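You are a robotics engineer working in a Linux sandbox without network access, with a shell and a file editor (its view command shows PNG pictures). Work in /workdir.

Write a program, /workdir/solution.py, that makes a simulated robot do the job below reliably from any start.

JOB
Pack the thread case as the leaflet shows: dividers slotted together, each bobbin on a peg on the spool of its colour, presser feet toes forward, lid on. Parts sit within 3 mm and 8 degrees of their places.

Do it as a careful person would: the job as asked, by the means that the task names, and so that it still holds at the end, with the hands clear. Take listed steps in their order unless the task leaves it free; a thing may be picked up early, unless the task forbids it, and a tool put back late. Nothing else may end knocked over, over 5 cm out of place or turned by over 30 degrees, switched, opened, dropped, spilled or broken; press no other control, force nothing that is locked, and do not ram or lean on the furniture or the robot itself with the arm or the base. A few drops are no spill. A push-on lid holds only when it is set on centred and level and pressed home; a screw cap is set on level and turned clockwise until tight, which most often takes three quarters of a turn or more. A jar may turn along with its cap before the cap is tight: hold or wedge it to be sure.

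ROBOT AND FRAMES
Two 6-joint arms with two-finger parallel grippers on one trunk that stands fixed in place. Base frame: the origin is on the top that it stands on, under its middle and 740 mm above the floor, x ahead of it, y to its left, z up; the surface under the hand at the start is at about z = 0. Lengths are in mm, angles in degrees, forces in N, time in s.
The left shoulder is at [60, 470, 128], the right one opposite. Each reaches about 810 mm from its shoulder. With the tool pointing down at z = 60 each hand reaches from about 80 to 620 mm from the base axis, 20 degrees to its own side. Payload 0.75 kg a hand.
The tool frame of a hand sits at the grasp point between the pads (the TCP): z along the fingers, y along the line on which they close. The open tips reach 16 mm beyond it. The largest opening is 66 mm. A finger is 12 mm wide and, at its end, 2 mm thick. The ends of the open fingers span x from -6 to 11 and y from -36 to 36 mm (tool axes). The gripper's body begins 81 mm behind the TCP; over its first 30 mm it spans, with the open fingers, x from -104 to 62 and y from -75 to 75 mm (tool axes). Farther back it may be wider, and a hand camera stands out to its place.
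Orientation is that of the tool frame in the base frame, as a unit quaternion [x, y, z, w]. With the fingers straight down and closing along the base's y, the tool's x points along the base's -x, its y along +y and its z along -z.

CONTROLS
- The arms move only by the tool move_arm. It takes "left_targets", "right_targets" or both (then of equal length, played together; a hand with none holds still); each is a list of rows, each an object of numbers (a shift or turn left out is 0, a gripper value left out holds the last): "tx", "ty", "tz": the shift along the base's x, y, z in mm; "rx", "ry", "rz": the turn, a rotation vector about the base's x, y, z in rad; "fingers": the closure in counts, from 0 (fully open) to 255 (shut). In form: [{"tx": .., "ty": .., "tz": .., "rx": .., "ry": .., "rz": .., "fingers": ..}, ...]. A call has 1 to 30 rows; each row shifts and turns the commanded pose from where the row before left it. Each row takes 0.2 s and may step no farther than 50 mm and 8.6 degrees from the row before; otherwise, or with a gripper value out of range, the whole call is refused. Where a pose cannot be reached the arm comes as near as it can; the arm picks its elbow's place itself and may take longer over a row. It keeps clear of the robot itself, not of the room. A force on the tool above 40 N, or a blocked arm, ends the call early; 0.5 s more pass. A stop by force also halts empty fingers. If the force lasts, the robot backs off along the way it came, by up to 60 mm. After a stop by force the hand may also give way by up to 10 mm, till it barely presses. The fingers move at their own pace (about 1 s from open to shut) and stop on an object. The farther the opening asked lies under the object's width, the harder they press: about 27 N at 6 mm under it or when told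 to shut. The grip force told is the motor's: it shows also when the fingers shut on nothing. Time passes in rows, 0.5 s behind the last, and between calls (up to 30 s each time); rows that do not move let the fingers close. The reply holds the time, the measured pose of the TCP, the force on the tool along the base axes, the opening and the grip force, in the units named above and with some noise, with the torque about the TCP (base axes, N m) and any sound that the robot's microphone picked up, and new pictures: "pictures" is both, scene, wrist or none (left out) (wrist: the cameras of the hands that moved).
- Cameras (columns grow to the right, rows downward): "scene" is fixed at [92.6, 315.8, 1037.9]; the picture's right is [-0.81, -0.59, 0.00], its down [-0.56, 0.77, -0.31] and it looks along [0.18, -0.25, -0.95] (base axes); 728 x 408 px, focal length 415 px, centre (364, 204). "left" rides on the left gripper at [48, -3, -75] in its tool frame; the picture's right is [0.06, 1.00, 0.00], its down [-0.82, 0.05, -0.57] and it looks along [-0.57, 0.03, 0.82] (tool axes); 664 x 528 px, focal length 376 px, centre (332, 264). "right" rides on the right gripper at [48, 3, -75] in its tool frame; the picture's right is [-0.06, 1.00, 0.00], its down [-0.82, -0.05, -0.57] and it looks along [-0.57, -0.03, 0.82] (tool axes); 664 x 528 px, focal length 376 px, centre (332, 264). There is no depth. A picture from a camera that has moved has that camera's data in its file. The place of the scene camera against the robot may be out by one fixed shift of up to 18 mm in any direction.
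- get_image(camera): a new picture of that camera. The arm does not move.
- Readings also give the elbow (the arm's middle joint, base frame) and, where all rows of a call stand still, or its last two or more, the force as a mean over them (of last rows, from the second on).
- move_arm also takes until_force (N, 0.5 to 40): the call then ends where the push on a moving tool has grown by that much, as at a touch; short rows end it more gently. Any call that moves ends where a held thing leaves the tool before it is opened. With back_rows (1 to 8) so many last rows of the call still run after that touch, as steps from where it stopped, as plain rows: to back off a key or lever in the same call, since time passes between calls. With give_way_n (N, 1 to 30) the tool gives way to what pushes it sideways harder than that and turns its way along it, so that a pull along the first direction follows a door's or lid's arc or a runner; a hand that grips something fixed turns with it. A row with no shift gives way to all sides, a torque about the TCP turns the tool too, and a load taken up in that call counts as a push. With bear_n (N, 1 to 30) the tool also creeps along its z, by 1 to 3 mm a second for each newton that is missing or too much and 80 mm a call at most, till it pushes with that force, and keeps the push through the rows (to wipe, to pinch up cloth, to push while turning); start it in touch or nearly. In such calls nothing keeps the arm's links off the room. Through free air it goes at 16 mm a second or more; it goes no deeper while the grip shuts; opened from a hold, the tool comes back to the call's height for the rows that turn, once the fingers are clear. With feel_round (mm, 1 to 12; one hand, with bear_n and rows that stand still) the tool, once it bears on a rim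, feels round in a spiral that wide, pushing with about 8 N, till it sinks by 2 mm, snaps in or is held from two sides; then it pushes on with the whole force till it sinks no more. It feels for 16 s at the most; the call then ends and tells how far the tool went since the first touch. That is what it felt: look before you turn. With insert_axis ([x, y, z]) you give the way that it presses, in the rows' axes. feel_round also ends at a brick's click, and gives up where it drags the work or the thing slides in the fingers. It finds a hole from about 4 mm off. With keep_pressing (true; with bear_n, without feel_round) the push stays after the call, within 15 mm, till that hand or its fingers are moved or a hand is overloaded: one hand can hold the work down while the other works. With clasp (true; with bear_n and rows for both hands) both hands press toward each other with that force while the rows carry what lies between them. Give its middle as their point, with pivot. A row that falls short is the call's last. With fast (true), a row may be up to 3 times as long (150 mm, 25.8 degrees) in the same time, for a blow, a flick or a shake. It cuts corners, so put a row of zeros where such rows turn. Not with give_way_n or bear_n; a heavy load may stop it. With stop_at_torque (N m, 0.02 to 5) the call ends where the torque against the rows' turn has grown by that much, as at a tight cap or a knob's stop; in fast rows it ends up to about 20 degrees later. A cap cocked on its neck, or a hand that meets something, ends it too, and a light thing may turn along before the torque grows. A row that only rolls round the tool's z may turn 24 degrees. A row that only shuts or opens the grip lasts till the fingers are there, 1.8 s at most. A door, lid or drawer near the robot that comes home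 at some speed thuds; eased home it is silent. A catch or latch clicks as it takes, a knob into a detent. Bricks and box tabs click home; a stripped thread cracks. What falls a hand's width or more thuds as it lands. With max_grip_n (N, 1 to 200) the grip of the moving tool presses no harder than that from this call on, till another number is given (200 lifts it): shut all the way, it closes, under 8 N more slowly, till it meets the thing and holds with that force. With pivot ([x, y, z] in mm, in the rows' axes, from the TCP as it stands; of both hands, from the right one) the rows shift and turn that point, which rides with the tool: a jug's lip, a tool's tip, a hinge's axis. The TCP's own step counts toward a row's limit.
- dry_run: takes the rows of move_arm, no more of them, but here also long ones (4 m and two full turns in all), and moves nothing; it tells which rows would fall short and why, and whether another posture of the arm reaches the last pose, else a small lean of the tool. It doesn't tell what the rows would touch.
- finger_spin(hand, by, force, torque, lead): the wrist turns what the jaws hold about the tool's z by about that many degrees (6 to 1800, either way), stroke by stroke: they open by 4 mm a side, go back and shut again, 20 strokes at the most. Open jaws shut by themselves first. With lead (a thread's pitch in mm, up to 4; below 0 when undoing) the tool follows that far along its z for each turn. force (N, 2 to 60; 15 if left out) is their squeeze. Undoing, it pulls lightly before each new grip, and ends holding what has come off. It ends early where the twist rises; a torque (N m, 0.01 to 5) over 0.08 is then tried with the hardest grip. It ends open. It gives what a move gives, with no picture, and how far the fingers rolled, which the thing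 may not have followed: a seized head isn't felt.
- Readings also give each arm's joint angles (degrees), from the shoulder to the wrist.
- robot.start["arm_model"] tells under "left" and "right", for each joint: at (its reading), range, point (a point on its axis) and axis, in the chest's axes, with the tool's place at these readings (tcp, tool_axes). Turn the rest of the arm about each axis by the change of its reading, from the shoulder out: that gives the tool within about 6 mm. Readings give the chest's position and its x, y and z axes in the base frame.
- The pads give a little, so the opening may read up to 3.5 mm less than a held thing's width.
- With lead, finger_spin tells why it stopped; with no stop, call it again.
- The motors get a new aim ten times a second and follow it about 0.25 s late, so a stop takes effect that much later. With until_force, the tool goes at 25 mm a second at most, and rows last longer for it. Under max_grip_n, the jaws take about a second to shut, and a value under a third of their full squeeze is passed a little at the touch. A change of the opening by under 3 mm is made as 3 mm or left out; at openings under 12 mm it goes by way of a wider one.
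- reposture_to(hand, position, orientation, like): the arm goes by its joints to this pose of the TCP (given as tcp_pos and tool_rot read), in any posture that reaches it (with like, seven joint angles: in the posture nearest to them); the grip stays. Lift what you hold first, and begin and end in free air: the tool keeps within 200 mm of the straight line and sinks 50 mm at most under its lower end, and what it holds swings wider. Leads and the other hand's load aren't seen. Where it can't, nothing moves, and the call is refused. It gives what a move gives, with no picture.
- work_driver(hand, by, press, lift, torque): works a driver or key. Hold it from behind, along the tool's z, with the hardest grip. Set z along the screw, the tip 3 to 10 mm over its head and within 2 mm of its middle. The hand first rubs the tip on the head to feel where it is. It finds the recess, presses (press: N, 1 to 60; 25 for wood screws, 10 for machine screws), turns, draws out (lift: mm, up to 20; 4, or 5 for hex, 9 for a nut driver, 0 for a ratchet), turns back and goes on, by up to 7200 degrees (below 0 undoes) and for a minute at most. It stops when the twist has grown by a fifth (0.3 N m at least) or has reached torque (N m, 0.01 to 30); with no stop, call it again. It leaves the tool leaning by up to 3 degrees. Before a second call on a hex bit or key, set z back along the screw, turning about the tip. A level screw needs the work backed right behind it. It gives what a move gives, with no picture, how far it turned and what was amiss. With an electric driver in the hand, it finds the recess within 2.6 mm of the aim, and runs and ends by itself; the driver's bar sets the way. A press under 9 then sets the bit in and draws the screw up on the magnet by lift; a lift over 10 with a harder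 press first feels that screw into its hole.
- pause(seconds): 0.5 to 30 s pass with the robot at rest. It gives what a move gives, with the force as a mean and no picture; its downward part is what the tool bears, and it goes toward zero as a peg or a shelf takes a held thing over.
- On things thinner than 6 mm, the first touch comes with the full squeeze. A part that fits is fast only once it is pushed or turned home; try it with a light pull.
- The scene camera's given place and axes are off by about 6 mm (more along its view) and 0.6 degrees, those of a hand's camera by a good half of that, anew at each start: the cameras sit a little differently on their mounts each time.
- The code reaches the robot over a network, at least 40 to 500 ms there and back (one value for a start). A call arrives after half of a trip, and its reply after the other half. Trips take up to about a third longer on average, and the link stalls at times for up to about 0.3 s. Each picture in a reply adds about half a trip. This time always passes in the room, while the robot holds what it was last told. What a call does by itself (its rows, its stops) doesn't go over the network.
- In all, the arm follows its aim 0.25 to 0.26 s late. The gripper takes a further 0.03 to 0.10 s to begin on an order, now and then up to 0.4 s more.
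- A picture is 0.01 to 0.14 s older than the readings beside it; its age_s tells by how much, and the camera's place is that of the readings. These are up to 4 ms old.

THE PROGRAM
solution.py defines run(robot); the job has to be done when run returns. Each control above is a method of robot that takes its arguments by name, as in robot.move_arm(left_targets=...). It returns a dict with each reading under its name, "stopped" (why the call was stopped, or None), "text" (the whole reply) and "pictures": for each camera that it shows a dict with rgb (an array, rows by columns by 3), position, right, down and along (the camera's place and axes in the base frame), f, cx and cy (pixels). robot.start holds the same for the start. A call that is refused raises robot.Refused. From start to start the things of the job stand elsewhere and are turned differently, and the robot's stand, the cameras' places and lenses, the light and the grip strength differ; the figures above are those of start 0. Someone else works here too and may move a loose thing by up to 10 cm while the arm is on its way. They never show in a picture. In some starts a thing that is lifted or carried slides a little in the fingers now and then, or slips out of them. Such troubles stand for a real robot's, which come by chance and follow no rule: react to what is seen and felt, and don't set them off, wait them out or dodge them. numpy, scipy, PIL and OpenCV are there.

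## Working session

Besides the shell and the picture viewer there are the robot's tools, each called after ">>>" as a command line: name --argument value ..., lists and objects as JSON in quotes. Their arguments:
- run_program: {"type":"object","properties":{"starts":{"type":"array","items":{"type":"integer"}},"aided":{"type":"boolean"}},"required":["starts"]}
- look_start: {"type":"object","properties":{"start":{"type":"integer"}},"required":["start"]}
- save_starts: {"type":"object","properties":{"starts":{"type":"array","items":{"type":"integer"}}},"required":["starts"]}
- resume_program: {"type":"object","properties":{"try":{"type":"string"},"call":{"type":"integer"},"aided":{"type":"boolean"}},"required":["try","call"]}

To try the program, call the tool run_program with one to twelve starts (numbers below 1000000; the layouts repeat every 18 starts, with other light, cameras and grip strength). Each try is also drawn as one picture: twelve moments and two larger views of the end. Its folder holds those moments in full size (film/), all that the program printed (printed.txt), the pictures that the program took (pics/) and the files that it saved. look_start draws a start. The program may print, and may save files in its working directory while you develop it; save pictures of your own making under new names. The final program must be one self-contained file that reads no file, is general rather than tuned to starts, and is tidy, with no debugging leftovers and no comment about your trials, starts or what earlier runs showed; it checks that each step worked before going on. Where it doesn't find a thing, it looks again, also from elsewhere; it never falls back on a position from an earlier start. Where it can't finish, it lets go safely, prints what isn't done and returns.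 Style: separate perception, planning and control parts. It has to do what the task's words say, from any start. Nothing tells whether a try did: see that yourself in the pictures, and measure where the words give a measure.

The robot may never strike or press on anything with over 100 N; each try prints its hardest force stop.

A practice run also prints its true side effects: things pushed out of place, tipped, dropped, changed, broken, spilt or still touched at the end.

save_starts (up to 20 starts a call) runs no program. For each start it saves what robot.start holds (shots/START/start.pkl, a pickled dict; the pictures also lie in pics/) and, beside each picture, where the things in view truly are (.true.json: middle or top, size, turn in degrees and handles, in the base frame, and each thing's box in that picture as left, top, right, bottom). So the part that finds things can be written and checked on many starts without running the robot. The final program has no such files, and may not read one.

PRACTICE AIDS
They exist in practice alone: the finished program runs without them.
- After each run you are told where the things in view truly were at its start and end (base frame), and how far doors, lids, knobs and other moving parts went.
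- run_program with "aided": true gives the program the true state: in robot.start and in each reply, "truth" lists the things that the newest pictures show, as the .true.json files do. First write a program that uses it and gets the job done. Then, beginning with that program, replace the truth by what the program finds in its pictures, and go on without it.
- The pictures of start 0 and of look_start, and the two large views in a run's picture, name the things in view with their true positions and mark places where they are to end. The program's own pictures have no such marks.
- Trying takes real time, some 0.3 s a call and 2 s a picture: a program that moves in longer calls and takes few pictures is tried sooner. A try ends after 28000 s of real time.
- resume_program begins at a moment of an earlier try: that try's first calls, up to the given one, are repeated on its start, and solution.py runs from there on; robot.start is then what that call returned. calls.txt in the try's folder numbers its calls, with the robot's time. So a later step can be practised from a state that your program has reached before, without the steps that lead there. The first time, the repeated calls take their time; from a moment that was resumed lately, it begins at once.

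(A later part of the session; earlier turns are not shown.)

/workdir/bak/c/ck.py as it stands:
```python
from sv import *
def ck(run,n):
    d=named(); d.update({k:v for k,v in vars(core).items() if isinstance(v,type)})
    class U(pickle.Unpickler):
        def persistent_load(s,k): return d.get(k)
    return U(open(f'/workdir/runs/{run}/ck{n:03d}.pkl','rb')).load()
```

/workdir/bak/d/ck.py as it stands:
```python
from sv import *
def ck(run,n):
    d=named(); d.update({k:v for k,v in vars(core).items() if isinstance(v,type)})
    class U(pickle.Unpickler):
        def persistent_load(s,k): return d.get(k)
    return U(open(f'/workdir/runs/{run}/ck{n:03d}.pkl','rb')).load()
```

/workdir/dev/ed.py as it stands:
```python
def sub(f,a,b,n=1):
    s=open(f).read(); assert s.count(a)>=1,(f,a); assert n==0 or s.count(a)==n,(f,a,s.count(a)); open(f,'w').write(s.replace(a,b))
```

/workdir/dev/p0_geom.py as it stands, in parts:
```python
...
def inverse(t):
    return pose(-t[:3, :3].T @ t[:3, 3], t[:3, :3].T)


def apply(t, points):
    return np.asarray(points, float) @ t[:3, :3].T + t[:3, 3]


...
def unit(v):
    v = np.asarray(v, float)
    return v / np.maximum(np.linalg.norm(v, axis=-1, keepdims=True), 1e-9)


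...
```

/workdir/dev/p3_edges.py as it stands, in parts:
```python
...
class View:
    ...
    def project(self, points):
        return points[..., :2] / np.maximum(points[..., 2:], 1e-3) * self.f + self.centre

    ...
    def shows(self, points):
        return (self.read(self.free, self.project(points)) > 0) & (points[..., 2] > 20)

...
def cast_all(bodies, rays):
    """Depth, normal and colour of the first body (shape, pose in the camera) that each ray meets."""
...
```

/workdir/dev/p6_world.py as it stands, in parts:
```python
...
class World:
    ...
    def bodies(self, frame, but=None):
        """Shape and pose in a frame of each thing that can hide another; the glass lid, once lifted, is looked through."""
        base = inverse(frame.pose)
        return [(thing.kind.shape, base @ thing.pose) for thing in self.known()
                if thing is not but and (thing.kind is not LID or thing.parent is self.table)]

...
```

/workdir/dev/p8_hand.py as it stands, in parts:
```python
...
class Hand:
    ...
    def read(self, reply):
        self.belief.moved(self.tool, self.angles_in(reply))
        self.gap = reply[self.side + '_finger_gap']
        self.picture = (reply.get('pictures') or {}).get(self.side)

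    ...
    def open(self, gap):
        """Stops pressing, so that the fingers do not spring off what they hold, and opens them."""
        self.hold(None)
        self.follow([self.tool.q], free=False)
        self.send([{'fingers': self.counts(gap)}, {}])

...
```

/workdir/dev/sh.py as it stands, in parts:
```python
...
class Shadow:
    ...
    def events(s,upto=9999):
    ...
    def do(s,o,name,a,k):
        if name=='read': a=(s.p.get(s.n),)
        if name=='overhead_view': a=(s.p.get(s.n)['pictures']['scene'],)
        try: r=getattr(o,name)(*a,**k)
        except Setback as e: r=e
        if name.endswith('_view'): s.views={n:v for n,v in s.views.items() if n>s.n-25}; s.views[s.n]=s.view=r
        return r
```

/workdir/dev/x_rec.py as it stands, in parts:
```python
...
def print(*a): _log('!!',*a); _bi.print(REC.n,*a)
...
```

```bash
cd /workdir/dev && cat p1_arm.py x_rec.py build.py lay.py; sed -n 1,110p p0_geom.py
```

```text
# ============================================================================
# The arm's kinematics
# ============================================================================

class Linkage:
    """Joint angles <-> tool pose, for an arm with a turning base, two links and a ball wrist."""

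    UPPER, FORE, HAND = np.array([60.0, 0, 300]), 300.0, 199.7
    STRAIGHT = 11.3
    TOOL = np.array([[0, 0, 1.0], [0, 1, 0], [-1, 0, 0]])

    def __init__(self, start, side):
        model = start['arm_model'][side]
        self.shoulder = np.round(np.add(model['point'][1], start['chest position']))
        self.sense = np.sign(model['axis'][0][2])
        self.low, self.high = np.delete(model['range'], 2, 0).T
        self.payload = 0.0

    def frames(self, q):
        """The tool's pose, and each joint's place and axis."""
        s = self.sense
        upper = spin(2, s * q[0]) @ spin(1, q[1])
        fore = upper @ spin(1, q[2] - 90)
        bent = fore @ spin(0, s * q[3]) @ spin(1, q[4])
        elbow = self.shoulder + upper @ self.UPPER
        wrist = elbow + self.FORE * fore[:, 0]
        tool = pose(wrist + self.HAND * bent[:, 0], bent @ spin(0, s * q[5]) @ self.TOOL)
        places = np.array([self.shoulder, self.shoulder, elbow, wrist, wrist, wrist])
        axes = np.array([(0, 0, s), upper[:, 1], upper[:, 1], s * fore[:, 0], bent[:, 1], s * bent[:, 0]])
        return tool, places, axes

    def tool(self, q):
        return self.frames(q)[0]

    def slopes(self, q):
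        """The tool's step in base axes for one degree of each joint."""
        tool, places, axes = self.frames(q)
        return np.vstack([np.cross(axes, tool[:3, 3] - places).T * np.pi / 180, axes.T])

    def loads(self, q):
        """The torques (N m) that weight puts on the joints, roughly."""
        tool, places, axes = self.frames(q)
        masses = ((2, 0.8, 0.2 * places[1] + 0.8 * places[2]), (3, 0.8, 0.4 * places[2] + 0.6 * places[3]),
                  (6, 0.8, apply(tool, (-12, 0, -80))), (6, self.payload, tool[:3, 3]))
        return sum((np.arange(6) < joints) * (np.cross(centre - places, (0, 0, -9.81e-3 * mass)) * axes).sum(1)
                   for joints, mass, centre in masses)

    def allows(self, q, bend):
        """Whether the joints are within their ranges, with the elbow bent by so much at least."""
        return ((q > self.low + 3) & (q < self.high - 3)).all(-1) & (q[..., 2] > self.STRAIGHT + bend)

    def pulled_in(self, tool):
        """The tool pose, drawn toward the shoulder as far as is needed to reach it."""
        x, y, z = tool[:3, 3] - self.HAND * tool[:3, 2] - self.shoulder
        share = min(np.sqrt(max(585 ** 2 - z * z, 0)) / np.hypot(x, y), 1)
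        return pose((x * (share - 1), y * (share - 1), 0)) @ tool

    def angles(self, tools):
        """Joint angles for one or many tool poses; NaN where the wrist is beyond reach."""
        turn = tools[..., :3, :3] @ self.TOOL.T
        x, y, z = np.moveaxis(tools[..., :3, 3] - self.HAND * turn[..., 0] - self.shoulder, -1, 0)
        upper, lean = np.linalg.norm(self.UPPER), np.arctan2(self.UPPER[0], self.UPPER[2])
        fold = (x * x + y * y + z * z - upper ** 2 - self.FORE ** 2) / (2 * upper * self.FORE)
        bend = np.arccos(np.where(np.abs(fold) < 1, fold, np.nan))
        rise = np.arctan2(z, np.hypot(x, y)) + np.arctan2(self.FORE * np.sin(bend), upper + self.FORE * fold)
        bearing, dip = np.arctan2(y, x), bend - rise
        ca, sa, cd, sd = np.cos(bearing), np.sin(bearing), np.cos(dip), np.sin(dip)
        fore = np.stack([np.stack(row, -1) for row in
                         ((ca * cd, sa * cd, -sd), (-sa, ca, 0 * sa), (ca * sd, sa * sd, cd))], -2)
        m, s = fore @ turn, self.sense
        return np.degrees(np.stack([s * bearing, np.pi / 2 - rise - lean, bend + lean,
                                    s * np.arctan2(m[..., 1, 0], -m[..., 2, 0]), np.arccos(np.clip(m[..., 0, 0], -1, 1)),
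                                    s * np.arctan2(m[..., 0, 1], m[..., 0, 2])], -1))
# ---- development only: records every reply and logs the steps, so that a try can be replayed offline
import pickle as _pk, traceback as _tb, time as _time, re as _re, builtins as _bi
np.set_printoptions(suppress=True,linewidth=200,precision=1)
class _Rec:
    def __init__(s,robot):
        s.r=robot; s.start=robot.start; s.Refused=robot.Refused; s.live=type(robot).__name__!='Player'; s.n=0; s.pics=0
        s.log=open('log.txt' if s.live or 'sim_' in _os.getcwd() else '/tmp/replay_log.txt','w'); s.f=None; s.ovl=s.live and open('ovl.pkl','wb'); s.put('start',{},robot.start)
    def put(s,name,kw,rep):
        s.last=rep; s.pics+=bool(rep.get('pictures'))
        if not s.live: return
        if s.n%100==0: s.f=open('rec%02d.pkl'%(s.n//100),'wb')
        d=dict(rep); d['pictures']={k:{**p,'rgb':cv2.imencode('.png',np.ascontiguousarray(p['rgb']),[cv2.IMWRITE_PNG_COMPRESSION,1])[1]} for k,p in (rep.get('pictures') or {}).items()}
        _pk.dump((name,kw,d),s.f); s.f.flush()
    def __getattr__(s,name):
        f=getattr(s.r,name)
        def call(**kw):
            rep=f(**kw); s.n+=1; s.put(name,kw,rep)
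            if rep.get('stopped'): _log('STOPPED',rep['stopped'])
            for l in rep['text'].splitlines():
                if _re.search('sound|heard|thud|click',l) and not _re.search(': *none',l,_re.I): _log('SOUND',l[:150])
            return rep
        return call
def _log(*a): _bi.print(REC.n,*a,file=REC.log,flush=True)
def print(*a): _log('!!',*a); _bi.print(REC.n,*a)
def _f(v): return '['+' '.join('%.1f'%x for x in v)+']'
def _wrap(cls,name,after=None,before=None):
    f=getattr(cls,name)
    def g(self,*a,**k):
        b=before(self,*a,**k) if before else None
        r=f(self,*a,**k)
        if after: after(self,r,b,*a,**k)
        return r
    setattr(cls,name,g)
_M={}
_wrap(Probe,'nearest',lambda P,r,b:_M.update(near=r))
_wrap(Probe,'shifted',lambda P,r,b,n:_M.update(wide=r))
_wrap(Probe,'colours',lambda P,r,b,t:_M.get('od') or _M.update(col=r))
_wrap(Probe,'outdone',lambda P,r,b,*a:_M.update(far=r),lambda *a:_M.update(od=1))
_FOUND=[]
_wrap(World,'sightings',lambda W,r,b,*a:_FOUND.extend(r))
def _m0(W,v,th,*a,**k): _M.clear(); return W.belief.guess(v.camera,th)[0]
def _m1(W,r,b,v,th,loose=False,wary=False):
    if loose or wary or th.kind is CASE:
        d=inverse(b)@W.belief.guess(v.camera,th)[0]; n,w=_M.get('near'),_M.get('wide')
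        _log('   m',th.name,r,'%.2f %.2f w%.0f%s%s'%((w or n).match if n else 0,*_M['col'],' SHIFT %.2f/%d>%.2f/%d'%(n.match,n.count,w.match,w.count) if w else '',' FAR'*bool(_M.get('far'))) if 'col' in _M else '-',_f(step_of(d)) if r else '')
        t=inverse(v.camera.pose)@th.pose; P=visible_edges(v,th.kind.shape,t,W.bodies(v.camera,th),W.table_in(v)[:3,2],600)[0]
        if REC.live: _pk.dump((REC.n,th.name,v.project(apply(t,P)).astype('f4'),v.project(apply(t,th.kind.shape.hull)).astype('f4')),REC.ovl); REC.ovl.flush()
_wrap(World,'measure',_m1,_m0)
def _truth(th):
    nm={'case':'thread case','peg':'bobbin peg'}.get(th.name,th.name.replace(' foot',' presser foot') if th.name.endswith('foot') else th.name)
    c=[np.array(t['centre']) for t in REC.last.get('truth') or [] if t['name']==nm]; m=apply(th.pose,th.kind.shape.middle)
    return min((x-m for x in c),key=np.linalg.norm) if c else None
def _wb(H,r,b,v,hand,pl,wary):
    if isinstance(pl.parent,Thing):
        a,c=_truth(hand.held),_truth(pl.parent)
        if a is not None and c is not None: _log('   true-est',_f(a-c))
_wrap(Handler,'watch_both',_wb)
_wrap(Hand,'wiggle',lambda h,r,b,seat,top,bottom,w:_log('   wiggle miss',_f((h.held.pose-raised(seat,bottom))[:3,3]),'F',_f(REC.last[h.side+'_ft_force'])))
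def _named():
    d={k:v for k,v in globals().items() if isinstance(v,Kind) or isinstance(v,type) and v.__module__==Kind.__module__}
    for n in ('SPOOLS','BOBBINS','FEET'): d.update({n+c:k for c,k in globals()[n].items()})
    d['robot']=REC; return d
def _save(J,th,pl):
    ids={id(v):k for k,v in _named().items()}
    class P(_pk.Pickler):
        def persistent_id(s,o): return ids.get(id(o))
    for h in J.hands: h.picture=None
    _log('BRING',th.name,'clock',REC.last.get('clock'),'cpu %d real %d'%(_time.process_time(),_time.time()-_T0))
    if REC.live:
        with open('ck%03d.pkl'%REC.n,'wb') as f: P(f).dump(J)
def _load(path):
    d=_named()
    class U(_pk.Unpickler):
        def persistent_load(s,k): return d[k]
    return U(open(path,'rb')).load()
_wrap(Job,'bring',None,_save)
def _off(th): o=inverse(th.place.pose)@th.pose; return _f(np.r_[apply(o-np.eye(4),(0,0,th.kind.shape.middle[2])),tilt_of(o),wrap(yaw_of(o),360/len(th.kind.turns))*(not th.kind.shape.round)])
_wrap(Job,'inspect',lambda J,r,b:_log('INSPECT',*['%s%s'%(t.name[0]+t.name.split()[-1][:2],_f((t.pose-t.ideal())[:2,3])) for t in J.contents],[t.name for t in r]))
import os as _os
_ONLY={}; _bring=Job.bring
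def _b2(J,th,pl):
    if _re.search(_ONLY.get(_os.getcwd().split('start')[-1],''),th.name): return _bring(J,th,pl)
    th.place=pl; Job.inspect=lambda J:[]
Job.bring=_b2
_RESUME=None; _T0=_time.time()
_wrap(World,'find',lambda W,r,b,th,views,*a,**k:_log('find',th.name,len(views),'%.2f'%r,[(round(float(s.score),2),*s.pose[:2,3].round().astype(int).tolist(),round(tilt_of(s.pose))) for s in sorted(_FOUND,key=lambda s:-s.score)[:1 if r>.75 else 3]]),lambda *a,**k:_FOUND.clear())
_wrap(Handler,'pick',lambda H,r,b,th,h:_log(' picked gap %.1f'%h.hand.gap,_f(step_of(h.grasp@th.local))),
      lambda H,th,h:_log('PICK',th.name,h.hand.side,'cost %.1f'%h.cost,_f(th.pose[:3,3]),'grip',_f(h.grip.point),h.grip.axis,'lean %.0f'%(180-tilt_of(th.pose@h.grasp)),'to',getattr(h.place.parent,'name','table')))
_wrap(Handler,'put',lambda H,r,th,hand,pl,**k:_log(' put off',_f(np.r_[(inverse(pl.pose)@th.pose)[:3,3],tilt_of(inverse(pl.pose)@th.pose),wrap(yaw_of(inverse(pl.pose)@th.pose),360/len(th.kind.turns))])),lambda H,hand,pl,**k:hand.held)
def _g1(h,r,b,goal,*a,**k):
    if k.get('free') is False: _log('   g miss',_f((h.tool.pose-goal)[:3,3]),'F',_f(REC.last[h.side+'_ft_force']))
_wrap(Hand,'glide',_g1)
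_wrap(Hand,'settle',lambda h,r,n,goal,P,*w:_log('   settle',REC.n-n,*[_f(x) for x in apply(h.tool.pose-goal,P)]),lambda h,*a:REC.n)
# ---- events for the shadow replay
def _things(J): return [J.case,J.lid,J.leaflet,J.block,*J.cans,*J.dividers,*J.pegs,*J.spools,*J.bobbins,*J.feet,*J.holders,J.world.table,J.world,J.handler,J.world.belief,*J.hands,J.world.wall,J]
_EV=dict(f=None,depth=0,views=0)
def _event(cls,name):
    f=getattr(cls,name)
    def g(self,*a,**k):
        if _EV['f'] and not _EV['depth']:
            ids={id(o):i for i,o in enumerate(_things(JOB))}
            class P(_pk.Pickler):
                def persistent_id(s,o): return ('view',o.tag) if isinstance(o,View) else 'Place' if o is Place else ids.get(id(o))
            P(_EV['f']).dump((REC.n,self,name,() if name in('read','overhead_view') else a,k,[t.lost for t in _things(JOB)[:24]],[t.place for t in _things(JOB)[:24]])); _EV['f'].flush()
        _EV['depth']+=1
        try: r=f(self,*a,**k)
        finally: _EV['depth']-=1
        if name.endswith('_view'): r.tag=REC.n
        return r
    setattr(cls,name,g)
for _c,_ns in ((Hand,'read hold'),(World,'hand_view overhead_view kept discard measure find take_up set jostled set_down square_up'),(Handler,'watch watch_both watch_place check'),(Belief,'attach')):
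    for _n in _ns.split():
        if hasattr(_c,_n): _event(_c,_n)
_wrap(World,'face_case',lambda W,r,b,*a:_log('LABEL %.0f'%r))
_wrap(Descent,'passes',lambda D,r,b,lip,aside,w:r or w or _log('   peck failed',_f(aside)))
_wrap(Planner,'opening',lambda P,r,b,h:_log('   opening +%.0f'%(r-h.gap)))
_survey,_run=surveyed_job,run
def surveyed_job(robot):
    global JOB
    JOB=_load(_RESUME) if _RESUME else _survey(robot)
    if REC.live: _EV['f']=open('events.pkl','wb')
    return JOB
_fill=Job.fill
def _f2(J,things,spots):
    done=[t for t in things if _RESUME and J.in_place(t)]
    left=[s for s in spots if not any(t.place.parent is s[0] and np.allclose(t.place.local,s[1]) for t in done)]
    if left: _fill(J,[t for t in things if t not in done],left)
Job.fill=_f2
def run(robot):
    global REC
    REC=_Rec(robot)
    try: _run(REC)
    except EOFError: raise
    except Exception: print(' | '.join(l.strip() for l in _tb.format_exc().splitlines() if l.strip(' ^~'))[-330:]); _log(_tb.format_exc())
    import resource as _rs
    print('pics',REC.pics,'cpu %.0f'%_time.process_time(),'real %d'%(_time.time()-_T0),'MB',_rs.getrusage(0).ru_maxrss//1000)
# usage: build.py [tail ...]  -> writes ../solution.py (parts + optional dev tails)
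import glob,sys
src=''.join(open(f).read() for f in sorted(glob.glob('/workdir/dev/p[0-9]_*.py')))
for t in sys.argv[1:2]: src+='\n\n'+open(f'/workdir/dev/{t}.py').read()
only=dict(a.split('=') for a in sys.argv if '=' in a); sys.argv=[a for a in sys.argv if '=' not in a]
if only: src+='_ONLY=%r\n'%only
if len(sys.argv)>2: src+='_RESUME=%r\n'%('/workdir/runs/%s/ck%03d.pkl'%(sys.argv[2],int(sys.argv[3])))
compile(src,'solution.py','exec')
open('/workdir/solution.py','w').write(src); print(len(src.splitlines()),'lines')
# collects the layouts (as found by the surveys) from checkpoints and survey pickles -> layouts.pkl
from ck import *
import os
L=pickle.load(open('layouts.pkl','rb')) if os.path.exists('layouts.pkl') else {}
def dump(J): return [(t.name,inverse(J.world.table.pose)@t.pose,getattr(t.parent,'name',None)) for t in J.world.known()]
for run in ALL:
    n=int(run.split('start')[1])%18
    if n in L or n==3 or not os.path.exists(f'/tmp/sv_{run}.pkl'): continue
    J,views,_=fetch(run)
    for t in J.world.things+J.pegs+J.feet+J.cans: t.place=None
    for h in J.hands: h.linkage.payload=0
    for th in J.pegs+J.feet: J.world.find(th,views)
    L[n]=dump(J)
for d in sorted(glob.glob('/workdir/runs/0*'))[::-1]:
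    c=sorted(glob.glob(d+'/ck*.pkl')); n=int(d.split('start')[1].split('_')[0])%18
    if c and n not in L and int(c[0][-7:-4])>0: L[n]=dump(ck(d.split('/')[-1],int(c[0][-7:-4])))
pickle.dump(L,open('layouts.pkl','wb')); print({k:len(v) for k,v in sorted(L.items())})
import contextlib
import functools
import itertools

import cv2
import numpy as np
from scipy import linalg, ndimage
from scipy.spatial.transform import Rotation


# ============================================================================
# Geometry
# ============================================================================

def spin(axis, degrees):
    """Rotation matrix about coordinate axis 0, 1 or 2."""
    c, s = np.cos(np.radians(degrees)), np.sin(np.radians(degrees))
    i, j = (axis + 1) % 3, (axis + 2) % 3
    m = np.eye(3)
    m[i, i], m[i, j], m[j, i], m[j, j] = c, -s, s, c
    return m


def pose(position=(0, 0, 0), rotation=None):
    t = np.eye(4)
    t[:3, 3] = position
    if rotation is not None:
        t[:3, :3] = rotation
    return t


def standing(x, y, z=0.0, yaw=0.0):
    return pose((x, y, z), spin(2, yaw))


def raised(t, height):
    return pose((0, 0, height)) @ t


def inverse(t):
    return pose(-t[:3, :3].T @ t[:3, 3], t[:3, :3].T)


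def apply(t, points):
    return np.asarray(points, float) @ t[:3, :3].T + t[:3, 3]


def nudge(step):
    """Pose of a step: shift in mm, then rotation vector in degrees."""
    return pose(step[:3], cv2.Rodrigues(np.radians(np.asarray(step[3:], float)))[0])


def step_of(t):
    return np.r_[t[:3, 3], Rotation.from_matrix(t[:3, :3]).as_rotvec(degrees=True)]


def carry_step(t):
    """Matrix that turns a small step in frame t into the same step in its parent frame."""
    r, m = t[:3, :3], np.zeros((6, 6))
    m[:3, :3] = m[3:, 3:] = r
    m[:3, 3:] = np.cross(t[:3, 3], r.T).T * np.pi / 180
    return m


def yaw_of(t):
    return float(np.degrees(np.arctan2(t[1, 0], t[0, 0])))


def tilt_of(t):
    return float(np.degrees(np.arccos(np.clip(t[2, 2], -1, 1))))


def unit(v):
    v = np.asarray(v, float)
    return v / np.maximum(np.linalg.norm(v, axis=-1, keepdims=True), 1e-9)


def wrap(degrees, period=360.0):
    return (degrees + period / 2) % period - period / 2


def lattice(spans, spacing):
    """Points all over the surface of a box ((x0, x1), (y0, y1), (z0, z1))."""
    spans = np.sort(spans)
    ticks = [np.linspace(a, b, int(np.ceil((b - a) / spacing)) + 1) for a, b in spans]
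    points = np.stack(np.meshgrid(*ticks), -1).reshape(-1, 3)
    return points[((points == spans[:, 0]) | (points == spans[:, 1])).any(1)]


class Shape:
    """A rigid body made of boxes and of cones that stand along its z axis.

    A box is ((x0, x1), (y0, y1), (z0, z1), colour[, pose]), a cone (z0, z1, r0, r1, colour).
    """

    def __init__(self, boxes=(), cones=()):
        spans = np.array([np.sort(b[:3]) for b in boxes], float).reshape(-1, 3, 2)
        frames = [(b[4] if len(b) > 4 else np.eye(4)) @ pose(s.mean(1)) for b, s in zip(boxes, spans)]
        self.frames = np.array(frames).reshape(-1, 4, 4)
        self.halves = (spans[:, :, 1] - spans[:, :, 0]) / 2
        self.cones = np.array([c[:4] for c in cones], float).reshape(-1, 4)
        self.colours = np.array([b[3] for b in boxes] + [c[4] for c in cones], float)
        corners = np.array([(i, j, k) for i in (-1, 1) for j in (-1, 1) for k in (-1, 1)])
        ring = np.array([(np.cos(a), np.sin(a)) for a in np.arange(16) * np.pi / 8])
        self.solids = [apply(f, corners * h) for f, h in zip(self.frames, self.halves)]
        self.solids += [np.vstack([np.c_[ring * r, np.full(16, z)] for z, r in (c[::2], c[1::2])]) for c in self.cones]
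        self.hull = np.vstack(self.solids)
        self.middle = (self.hull.min(0) + self.hull.max(0)) / 2
        self.radius = np.linalg.norm(self.hull - self.middle, axis=1).max()
        self.height = self.hull[:, 2].max()
```

```bash
cd /workdir/dev && cat ed.py ck.py lg sh.py | cut -c1-220; ls ../runs | tail -30 | tr '\n' ' '; for s in 57 62 64 66 67 68 70 71 54; do echo "== $s"; grep '!!' ../runs/020_start$s/log.txt | cut -c1-90 | head -8; done; df -h /workdir | tail -1
```

```text
def sub(f,a,b,n=1):
    s=open(f).read(); assert s.count(a)>=1,(f,a); assert n==0 or s.count(a)==n,(f,a,s.count(a)); open(f,'w').write(s.replace(a,b))
from sv import *
def ck(run,n):
    d=named(); d.update({k:v for k,v in vars(core).items() if isinstance(v,type)})
    d["_c"]=Belief
    class U(pickle.Unpickler):
        def persistent_load(s,k): return d.get(k)
    return U(open(f'/workdir/runs/{run}/ck{n:03d}.pkl','rb')).load()
#!/bin/bash
# lg RUN from to [grep -v pattern]
awk -v a=$2 -v b=$3 '$1>=a && $1<=b' /workdir/runs/$1/log.txt | grep -Ev "${4:-BRING}" | sed 's/  */ /g; s/-0\.0/0/g; s/\b0\.0/0/g; s/\b0\./\./g; s/ True//' | cut -c1-140
# shadow replay: the recorded perception events of a run, through the present code
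from ck import *
def things(J): return [J.case,J.lid,J.leaflet,J.block,*J.cans,*J.dividers,*J.pegs,*J.spools,*J.bobbins,*J.feet,*J.holders,J.world.table,J.world,J.handler,J.world.belief,*J.hands,J.world.wall,J]
def f1(v): return '['+' '.join('%.1f'%x for x in v).replace('-0.0','0').replace('0.0','0')+']'
class Shadow:
    def __init__(s,run,first=None):
        s.run=run; cks=[int(f[-7:-4]) for f in sorted(glob.glob(f'/workdir/runs/{run}/ck*.pkl'))]
        s.n=s.first=max([c for c in cks if c<=(first or 0)] or cks[:1]); s.J=ck(run,s.first); s.W=s.J.world; s.p=Player(run); s.views={}; s.T=things(s.J)
    def truth(s,th,n=None):
        nm={'case':'thread case','peg':'bobbin peg'}.get(th.name,th.name.replace(' foot',' presser foot') if th.name.endswith('foot') else th.name)
        c=[t for t in s.p.L[n or s.n][2].get('truth') or [] if t['name']==nm]; m=apply(th.pose,th.kind.shape.middle)
        return min(c,key=lambda t:np.linalg.norm(t['centre']-m)) if c else None
    def events(s,upto=9999):
        f=open(f'/workdir/runs/{s.run}/events.pkl','rb')
        class U(pickle.Unpickler):
            def persistent_load(u,k): return s.views.get(k[1]) if isinstance(k,tuple) else Place if k=='Place' else s.T[k]
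        while 1:
            try: n,o,name,a,k,lost,places=U(f).load()
            except EOFError: return
            if n>upto: return
            if n<=s.first: continue
            s.n=n
            for t,l,p in zip(s.T,lost,places): t.lost=l; t.place=p
            yield o,name,a,k
    def do(s,o,name,a,k):
        if name=='read': a=(s.p.get(s.n),)
        if name=='overhead_view': a=(s.p.get(s.n)['pictures']['scene'],)
        try: r=getattr(o,name)(*a,**k)
        except Setback as e: r=e
        if name.endswith('_view'): s.views={n:v for n,v in s.views.items() if n>s.n-25}; s.views[s.n]=s.view=r
        return r
016_start45 016_start47 016_start51 017_start43 017_start45 017_start47 017_start51 018_start41 018_start43 018_start45 018_start47 019_start41 019_start43 019_start45 019_start47 020_start54 020_start57 020_start62 020_start64 020_start66 020_start67 020_start68 020_start70 020_start71 021_start68 sim_13_2_dm sim_5 sim_7 sim_7_1_s sim_8_1_d == 57
38 !! the long divider does not go home
49 !! the long divider does not go home
65 !! the long divider does not go home
75 !! the long divider does not go home
85 !! the long divider does not go home
95 !! the long divider does not go home
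107 !! the long divider does not go home
125 !! the long divider does not go home
== 62
164 !! the peg does not go home
277 !! no clear way for the right hand
279 !! no clear way for the right hand
281 !! no clear way for the right hand
282 !! no clear way for the right hand
283 !! no clear way for the right hand
284 !! no clear way for the right hand
285 !! no clear way for the right hand
== 64
230 !! the teal bobbin does not go home
335 !! the gold foot does not go home
357 !! the gold foot does not go home
359 !! no clear way for the right hand
429 !! The thread case is packed.
429 !! pics 139 cpu 355 real 2387 MB 240
== 66
67 !! the short divider does not go home
79 !! the short divider does not go home
90 !! the short divider does not go home
108 !! the short divider does not go home
128 !! the short divider does not go home
145 !! the short divider does not go home
157 !! the short divider does not go home
178 !! the short divider does not go home
== 67
368 !! the lid does not sit in the fingers as it should
370 !! the lid does not sit in the fingers as it should
404 !! The thread case is packed.
404 !! pics 140 cpu 362 real 2251 MB 244
== 68
275 !! the oil bottle is not where it was
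315 !! the right arm stopped: out of reach
321 !! the right arm stopped: out of reach
327 !! the right arm stopped: out of reach
333 !! the right arm stopped: out of reach
339 !! the right arm stopped: out of reach
345 !! the right arm stopped: out of reach
351 !! the right arm stopped: out of reach
== 70
269 !! the peg is not where it was
292 !! no clear way for the left hand
409 !! the gold foot is not where it was
413 !! the gold foot is not where it was
417 !! the gold foot is not where it was
421 !! the gold foot is not where it was
425 !! the gold foot is not where it was
429 !! the gold foot is not where it was
== 71
79 !! the red spool is not where it was
376 !! the black foot is not where it was
441 !! the lid does not go home
479 !! The thread case is packed.
479 !! pics 179 cpu 568 real 3109 MB 282
== 54
306 !! the gold foot is not where it was
329 !! the gold foot is not where it was
413 !! the lid does not go home
431 !! The thread case is packed.
431 !! pics 154 cpu 411 real 2738 MB 280
/dev/vda        252G  7.1G   75G   9% /
```

```bash
cd /workdir/dev && ./lg 020_start57 22 50; echo; ./lg 020_start66 52 68; echo; ./lg 020_start67 360 385
```

```text
23 find teal bobbin 1 .63 [(.63, 125, 293, 0), (.63, 125, 293, 0)]
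24 find purple bobbin 1 .79 [(.79, 150, 240, 0)]
24 PICK long divider left cost .1 [518.8 330.3 12.2] grip [0 0 14.0] 1 lean 0 to case
25 m rack .45 .71 w12 [-.8 -.2 .3 0 0 0]
25 m long divider .48 .76 w10 [-.1 -.4 .2 .5 .1 .1]
26 m rack .35 .75 w6 [-.1 .6 -.4 .1 .2 -.1]
26 m long divider .47 .87 w11 [0 0 .2 .1 .1 0]
27 settle 0 [.4 -.7 .4]
29 g miss [0 .3 -2.0] F [.4 -.1 -5.9]
29 picked gap 3.3 [-.8 0 .5 0 .2 0]
30 m long divider False .47 .55 w7 SHIFT .32/253>.47/225 
30 m case .45 .80 w3 [-.7 .1 .1 0 .2 .1]
30 true-est [-.5 -.1 -1.3]
31 m long divider .39 .33 w13 SHIFT .33/122>.39/264 [2.5 .3 -.7 2.0 -14.0 .3]
32 m long divider .35 .39 w12 [.1 -.1 -.2 -.1 0 -.1]
32 m case .46 .73 w5 [-.9 .4 -.1 -.1 0 0]
32 true-est [0 -.4 -2.3]
33 m long divider .36 .42 w12 [0 0 0 0 0 -.1]
33 m case .43 .76 w4 [.3 -.2 -.4 .1 -.1 0]
33 true-est [0 -.6 -2.8]
35 settle 1 [.5 .1 -.7] [-.3 .1 -.9]
36 wiggle miss [.5 -.5 2.0] F [-2.1 -.2 1.8]
37 g miss [.4 -1.5 16.9] F [-10.4 13.5 17.1]
38 g miss [-.1 .8 -3.1] F [-.6 .4 -6.1]
38 !! the long divider does not go home
40 g miss [-.2 .8 -2.3] F [.3 -.1 -5.8]
41 m long divider False .61 .67 w10 SHIFT .51/245>.61/236 
41 m case .47 .77 w5 [-.2 .2 .2 -.1 0 0]
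41 true-est [0 -.5 -3.7]
42 m long divider .59 .66 w10 SHIFT .49/249>.59/248 [-2.3 -.1 4.1 -.2 9.9 .3]
43 m long divider .54 .57 w10 [-.1 0 .2 0 .1 0]
43 m case .49 .79 w4 [-.1 -.2 .2 .1 0 .1]
43 true-est [-.1 1.7 -7.7]
44 m long divider .56 .61 w9 [0 0 0 0 0 0]
44 m case .46 .78 w4 [.2 0 -.5 .1 -.1 0]
44 true-est [.4 .9 -8.0]
46 settle 1 [-.4 -.5 1.3] [0 -.5 .1]
47 wiggle miss [.7 -1.0 2.7] F [-6.8 8.9 -1.0]
48 g miss [.9 -1.3 20.6] F [-2.1 3.0 24.8]
49 g miss [-.2 -.2 -1.3] F [-1.3 .3 -5.0]
49 !! the long divider does not go home

52 g miss [-.7 1.4 .1] F [-.6 .3 -5.8]
52 picked gap 3.1 [-1.2 0 1.1 0 .5 0]
53 m short divider False .51 .46 w8 SHIFT .30/184>.51/185 
53 m case .52 .78 w4 [.2 1.0 0 0 -.1 .1]
53 true-est [-.8 .4 -.9]
54 m short divider .59 .44 w8 SHIFT .42/89>.59/176 [-2.2 0 5.5 2.0 4.8 .5]
55 m short divider .49 .45 w9 [-.9 -.1 2.0 0 1.7 .1]
55 m case .43 .73 w3 [.5 -.2 -.2 0 -.1 0]
55 true-est [-3.0 -1.1 -8.7]
56 m short divider .51 .46 w8 [.5 0 1.3 0 2.6 .1]
56 m case .46 .75 w2 [.1 -.3 0 0 0 0]
56 true-est [-2.1 -1.0 -9.7]
60 settle 3 [-1.1 -1.5 2.0] [-1.2 -1.1 2.4]
61 wiggle miss [-.5 -2.3 8.4] F [6.7 -13.4 7.0]
65 settle 3 [1.1 1.2 -1.9] [1.1 1.0 -1.7]
66 wiggle miss [3.9 -.2 5.0] F [4.0 -6.2 1.8]
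67 g miss [.7 -.2 -.6] F [-2.1 1.2 -5.3]
67 !! the short divider does not go home

361 m case .44 .40 w1 [.9 -.2 -.3 -.1 .1 .1]
361 m long divider .30 .55 w10 [-.1 -.2 .1 0 0 0]
361 m short divider .26 .43 w1 [-.1 0 0 0 0 0]
361 m short divider .31 .52 w11 [-.2 .3 -.1 0 0 .1]
361 m red spool .25 .51 w9 [0 .1 0 -.1 0 -.1]
361 m teal spool .24 .48 w25 SHIFT .23/257>.24/266 [1.3 0 0 0 0 0]
361 m purple spool .36 .52 w16 [0 .1 -.2 0 0 0]
361 m peg .67 04 w2 [-.3 0 -.3 0 -.1 -.6]
361 m peg None 00 09 w0 
361 m peg False 00 .36 w2 
361 m red bobbin .32 .27 w39 [.1 .1 .3 .1 .1 .1]
361 m teal bobbin .41 .27 w38 [-.2 .1 -.1 0 0 0]
361 m purple bobbin .46 .50 w36 [.1 .1 .1 0 .1 0]
361 m foot block .29 .50 w10 [-.2 .2 0 0 0 0]
361 m oil bottle .44 .64 w40 [.1 -.3 -.1 -.1 .1 0]
361 m pin tin .66 09 w25 [.1 0 -.2 0 0 0]
361 m gold foot .30 .31 w25 [-.1 0 0 0 0 -.1]
361 m white foot .49 .18 w15 [0 -.1 0 0 0 0]
361 m black foot .39 .19 w12 [-.1 0 -.1 0 0 0]
361 INSPECT ldi[.3 -.2] sdi[.4 -.5] sdi[-.2 -.2] rsp[.3 -.1] tsp[1.3 .2] psp[.4 -.7] ppe[1.3 -.3] ppe[.4 .1] ppe[.2 -.2] rbo[.1 -.8] tbo[1.4
361 PICK lid right cost 10.2 [522.4 -277.4 1.6] grip [0 0 83.0] 1 lean 45 to case
364 m lid .64 .96 w35 [-1.2 -1.0 -2.0 -.2 .1 -.1]
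365 m lid .76 .65 w12 [-.4 .1 -.1 -.1 0 0]
366 settle 0 [-.1 .2 1.1]
368 g miss [-1.3 -2.1 -2.7] F [0 -.2 -10.6]
368 picked gap 15.6 [0 0 -1.1 0 -.1 0]
368 !! the lid does not sit in the fingers as it should
370 g miss [-1.8 -.7 -3.5] F [.4 1.4 -10.2]
370 !! the lid does not sit in the fingers as it should
372 m lid .75 .52 w5 [.3 -.3 .5 -.2 -.2 -.4]
373 m lid .77 .64 w5 [0 0 0 0 0 0]
375 settle 1 [.6 -.7 .3] [0 .2 .1]
376 g miss [.8 .9 3.0] F [-.4 .7 5.3]
377 m lid .76 .62 w5 [-.5 0 0 0 .3 .1]
377 opening +14
381 m lid .66 1.03 w35 [-.3 -.9 -1.0 0 .1 .4]
381 put off [.9 1.2 -.1 .1 .4]
381 PICK lid right cost 7.1 [400.9 -228.8 1.1] grip [0 0 83.0] 1 lean 45 to case
382 m lid .67 1.02 w35 [-.2 -.1 -.2 0 0 0]
383 m lid .74 .97 w12 [0 0 0 .1 0 0]
385 settle 1 [-.6 -.4 .6]
```

```bash
cd /workdir/dev && cat > t.py <<'EOF'
from sh import *
import sys
out=[]
for run in sys.argv[1:]:
    n=[int(l.split()[0]) for l in open(f'/workdir/runs/{run}/log.txt') if 'BRING gold' in l][0]
    S=Shadow(run,n); J=S.J
    for o,name,a,k in S.events(n+110):
        S.do(o,name,a,k)
        if name=='hand_view':
            v=S.view
            for i,th in enumerate(J.feet):
                if th.lost: continue
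                t=inverse(v.camera.pose)@th.pose
                if np.linalg.norm(t[:3,3])>260: continue
                P=apply(t,[(x,y,3.8) for x in (-3.5,3.5) for y in (-9,-6,-3,14,16)]+[(x,y,38) for x in (-1.5,1.5) for y in (1.6,9.2)])
                ok=v.shows(P)&(cast_all(S.W.bodies(v.camera),P/P[:,2:])[0]>P[:,2]-1)
                if ok.sum()<3: continue
                ang=np.degrees(np.arccos(abs(unit(P[0])@t[:3,2])))
                out.append((i,round(ang),run[-2:],S.n,np.median(v.read(v.rgb,v.project(P[ok])),0).round().astype(int).tolist()))
for o in sorted(out):
    if o[1]<33: print(*o,end=' | ')
EOF
(python t.py 020_start70 020_start54 > /tmp/a.txt 2>&1 & python t.py 020_start71 020_start67 > /tmp/b.txt 2>&1; wait); cat /tmp/a.txt; echo; cat /tmp/b.txt
```

```text
Traceback (most recent call last):
  File "/workdir/dev/t.py", line 8, in <module>
    S.do(o,name,a,k)
    ~~~~^^^^^^^^^^^^
  File "/workdir/dev/sh.py", line 28, in do
    try: r=getattr(o,name)(*a,**k)
           ~~~~~~~~~~~~~~~^^^^^^^^
  File "/workdir/dev/p6_world.py", line 200, in hand_view
    view = View(hand.picture, hand.camera)
  File "/workdir/dev/p3_edges.py", line 17, in __init__
    self.rgb = cv2.GaussianBlur(picture['rgb'].astype(np.float32), (0, 0), 0.6)
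                                ~~~~~~~^^^^^^^
TypeError: 'NoneType' object is not subscriptable

Traceback (most recent call last):
  File "/workdir/dev/t.py", line 8, in <module>
    S.do(o,name,a,k)
    ~~~~^^^^^^^^^^^^
  File "/workdir/dev/sh.py", line 28, in do
    try: r=getattr(o,name)(*a,**k)
           ~~~~~~~~~~~~~~~^^^^^^^^
  File "/workdir/dev/p6_world.py", line 200, in hand_view
    view = View(hand.picture, hand.camera)
  File "/workdir/dev/p3_edges.py", line 17, in __init__
    self.rgb = cv2.GaussianBlur(picture['rgb'].astype(np.float32), (0, 0), 0.6)
                                ~~~~~~~^^^^^^^
TypeError: 'NoneType' object is not subscriptable
```

```bash
cd /workdir/dev && python - <<'EOF'
from ed import sub
sub('sh.py',"        if name=='overhead_view'","        if name=='hand_view': a[0].picture=s.p.get(s.n)['pictures'][a[0].side]\n        if name=='overhead_view'")
EOF
(python t.py 020_start70 020_start54 > /tmp/a.txt 2>&1 & python t.py 020_start71 020_start67 > /tmp/b.txt 2>&1; wait); cat /tmp/a.txt; echo; cat /tmp/b.txt
```

```text
0 4 54 312 [186, 167, 75] | 0 4 54 329 [207, 210, 169] | 0 5 54 337 [195, 196, 176] | 0 6 54 306 [202, 206, 189] | 0 6 70 409 [185, 174, 145] | 0 6 70 413 [198, 186, 172] | 0 6 70 421 [195, 183, 166] | 0 6 70 437 [198, 195, 178] | 0 6 70 445 [197, 187, 173] | 0 7 54 305 [202, 206, 159] | 0 7 54 338 [202, 204, 173] | 0 7 54 344 [196, 199, 169] | 0 7 54 348 [196, 199, 198] | 0 7 70 417 [197, 190, 178] | 0 7 70 425 [195, 183, 158] | 0 7 70 429 [195, 181, 158] | 0 7 70 433 [198, 186, 159] | 0 7 70 441 [195, 184, 163] | 0 9 54 313 [68, 46, 3] | 0 9 54 319 [187, 146, 32] | 0 10 54 318 [193, 154, 39] | 0 10 54 325 [173, 132, 29] | 0 10 54 402 [207, 193, 130] | 0 12 54 403 [255, 232, 132] | 0 13 54 371 [198, 200, 187] | 0 14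 54 412 [256, 233, 121] | 0 16 54 354 [195, 169, 113] | 0 21 54 355 [201, 202, 119] | 0 24 54 367 [204, 206, 139] | 0 29 54 331 [136, 103, 21] | 0 30 70 412 [147, 116, 28] | 0 30 70 416 [155, 121, 32] | 0 30 70 420 [150, 118, 29] | 0 30 70 424 [150, 120, 30] | 0 30 70 428 [142, 113, 32] | 0 30 70 432 [153, 124, 33] | 0 30 70 444 [159, 136, 48] | 0 31 70 436 [163, 139, 56] | 0 31 70 440 [128, 95, 24] | 0 31 70 448 [151, 117, 34] | 0 32 54 311 [232, 228, 151] | 1 4 54 348 [145, 141, 132] | 1 5 54 332 [198, 196, 184] | 1 9 54 333 [185, 182, 170] | 1 9 54 371 [161, 157, 147] | 1 9 54 402 [103, 97, 92] | 1 12 54 337 [115, 113, 106] | 1 12 54 354 [135, 131, 123] | 1 12 54 403 [163, 156, 143] | 1 13 54 412 [191, 182, 165] | 1 14 70 417 [158, 154, 143] | 1 15 70 409 [147, 143, 133] | 1 15 70 413 [157, 154, 143] | 1 15 70 421 [153, 151, 141] | 1 15 70 425 [155, 149, 137] | 1 15 70 429 [145, 142, 132] | 1 15 70 433 [145, 141, 131] | 1 15 70 437 [145, 141, 130] | 1 15 70 441 [151, 149, 138] | 1 15 70 445 [154, 150, 139] | 1 16 54 355 [151, 146, 136] | 1 19 54 367 [147, 141, 130] | 1 31 54 372 [138, 134, 125] | 1 31 54 382 [142, 138, 128] | 1 31 54 391 [139, 134, 125] | 2 6 54 349 [60, 61, 61] | 2 6 54 371 [78, 78, 79] | 2 11 54 402 [88, 82, 78] | 2 14 54 350 [57, 58, 59] | 2 16 54 354 [57, 58, 58] | 2 16 54 355 [60, 60, 59] | 2 16 54 367 [60, 60, 60] | 2 27 54 382 [42, 42, 40] | 2 28 54 372 [28, 28, 28] | 2 28 54 391 [33, 31, 30] | 2 30 54 376 [37, 37, 36] | 2 30 54 390 [41, 41, 39] | 2 32 70 409 [29, 29, 30] | 2 32 70 413 [29, 30, 30] | 2 32 70 417 [27, 28, 29] | 2 32 70 421 [28, 30, 29] | 2 32 70 425 [29, 30, 30] | 2 32 70 429 [30, 31, 31] | 2 32 70 433 [29, 30, 30] | 2 32 70 437 [30, 30, 30] | 2 32 70 445 [31, 32, 31] | 
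0 7 71 376 [149, 117, 28] | 0 8 67 338 [184, 141, 31] | 0 8 71 353 [161, 125, 26] | 0 10 67 324 [153, 114, 24] | 0 10 71 319 [146, 114, 44] | 0 10 71 344 [129, 97, 20] | 0 11 71 335 [78, 53, 3] | 0 11 71 361 [74, 53, 5] | 0 12 71 372 [57, 40, 1] | 0 13 67 325 [80, 58, 5] | 0 13 71 320 [173, 132, 22] | 0 13 71 345 [92, 67, 8] | 0 14 67 334 [68, 47, 4] | 0 14 71 349 [99, 71, 9] | 0 14 71 411 [146, 122, 79] | 0 14 71 422 [156, 130, 66] | 0 17 67 304 [173, 130, 37] | 0 17 71 325 [76, 47, 1] | 0 17 71 326 [80, 49, 2] | 0 17 71 331 [69, 41, 0] | 0 18 67 318 [146, 108, 19] | 0 18 71 412 [112, 94, 65] | 0 19 67 305 [96, 66, 6] | 0 19 67 403 [159, 129, 64] | 0 19 71 424 [202, 169, 79] | 0 20 71 418 [175, 140, 85] | 0 21 67 399 [179, 144, 80] | 0 24 71 425 [158, 133, 73] | 0 25 67 309 [80, 55, 4] | 0 25 71 403 [110, 82, 15] | 0 26 67 310 [108, 74, 7] | 0 26 67 314 [103, 72, 8] | 0 27 71 391 [107, 77, 17] | 0 28 71 392 [104, 75, 28] | 0 28 71 393 [99, 72, 24] | 0 31 67 358 [104, 76, 11] | 1 12 67 389 [49, 49, 48] | 1 12 71 360 [108, 106, 98] | 1 13 71 376 [84, 82, 74] | 1 14 67 338 [90, 88, 82] | 1 14 71 337 [196, 191, 180] | 1 14 71 353 [95, 92, 86] | 1 15 67 319 [187, 184, 174] | 1 15 67 403 [123, 124, 117] | 1 15 71 424 [117, 118, 112] | 1 17 71 411 [107, 102, 93] | 1 18 71 361 [82, 80, 75] | 1 18 71 422 [104, 104, 98] | 1 19 67 320 [175, 173, 162] | 1 19 71 425 [110, 110, 104] | 1 20 71 338 [196, 191, 182] | 1 20 71 372 [77, 75, 67] | 1 23 67 325 [109, 107, 99] | 1 23 67 334 [74, 71, 65] | 1 23 71 345 [132, 129, 119] | 1 23 71 349 [86, 84, 76] | 1 23 71 412 [129, 123, 113] | 1 24 67 324 [122, 119, 110] | 1 24 71 344 [139, 136, 126] | 1 24 71 418 [148, 139, 127] | 1 26 71 391 [163, 159, 150] | 1 27 67 346 [88, 83, 77] | 1 27 67 358 [90, 85, 79] | 1 27 71 392 [141, 138, 130] | 1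 27 71 393 [112, 109, 101] | 1 27 71 403 [111, 109, 101] | 1 32 71 400 [156, 146, 123] | 1 32 71 402 [174, 171, 158] | 2 10 67 389 [44, 41, 41] | 2 12 67 403 [73, 74, 72] | 2 13 67 390 [26, 23, 23] | 2 19 71 354 [48, 47, 45] | 2 19 71 376 [30, 30, 28] | 2 22 67 339 [43, 44, 44] | 2 22 67 358 [16, 15, 15] | 2 23 71 355 [37, 37, 37] | 2 27 67 340 [36, 37, 38] | 2 28 71 360 [42, 42, 42] | 2 29 67 319 [30, 30, 30] | 2 29 67 359 [28, 28, 28] | 2 29 71 361 [44, 44, 44] | 2 29 71 372 [26, 26, 26] | 2 32 71 399 [50, 49, 47] | 
```

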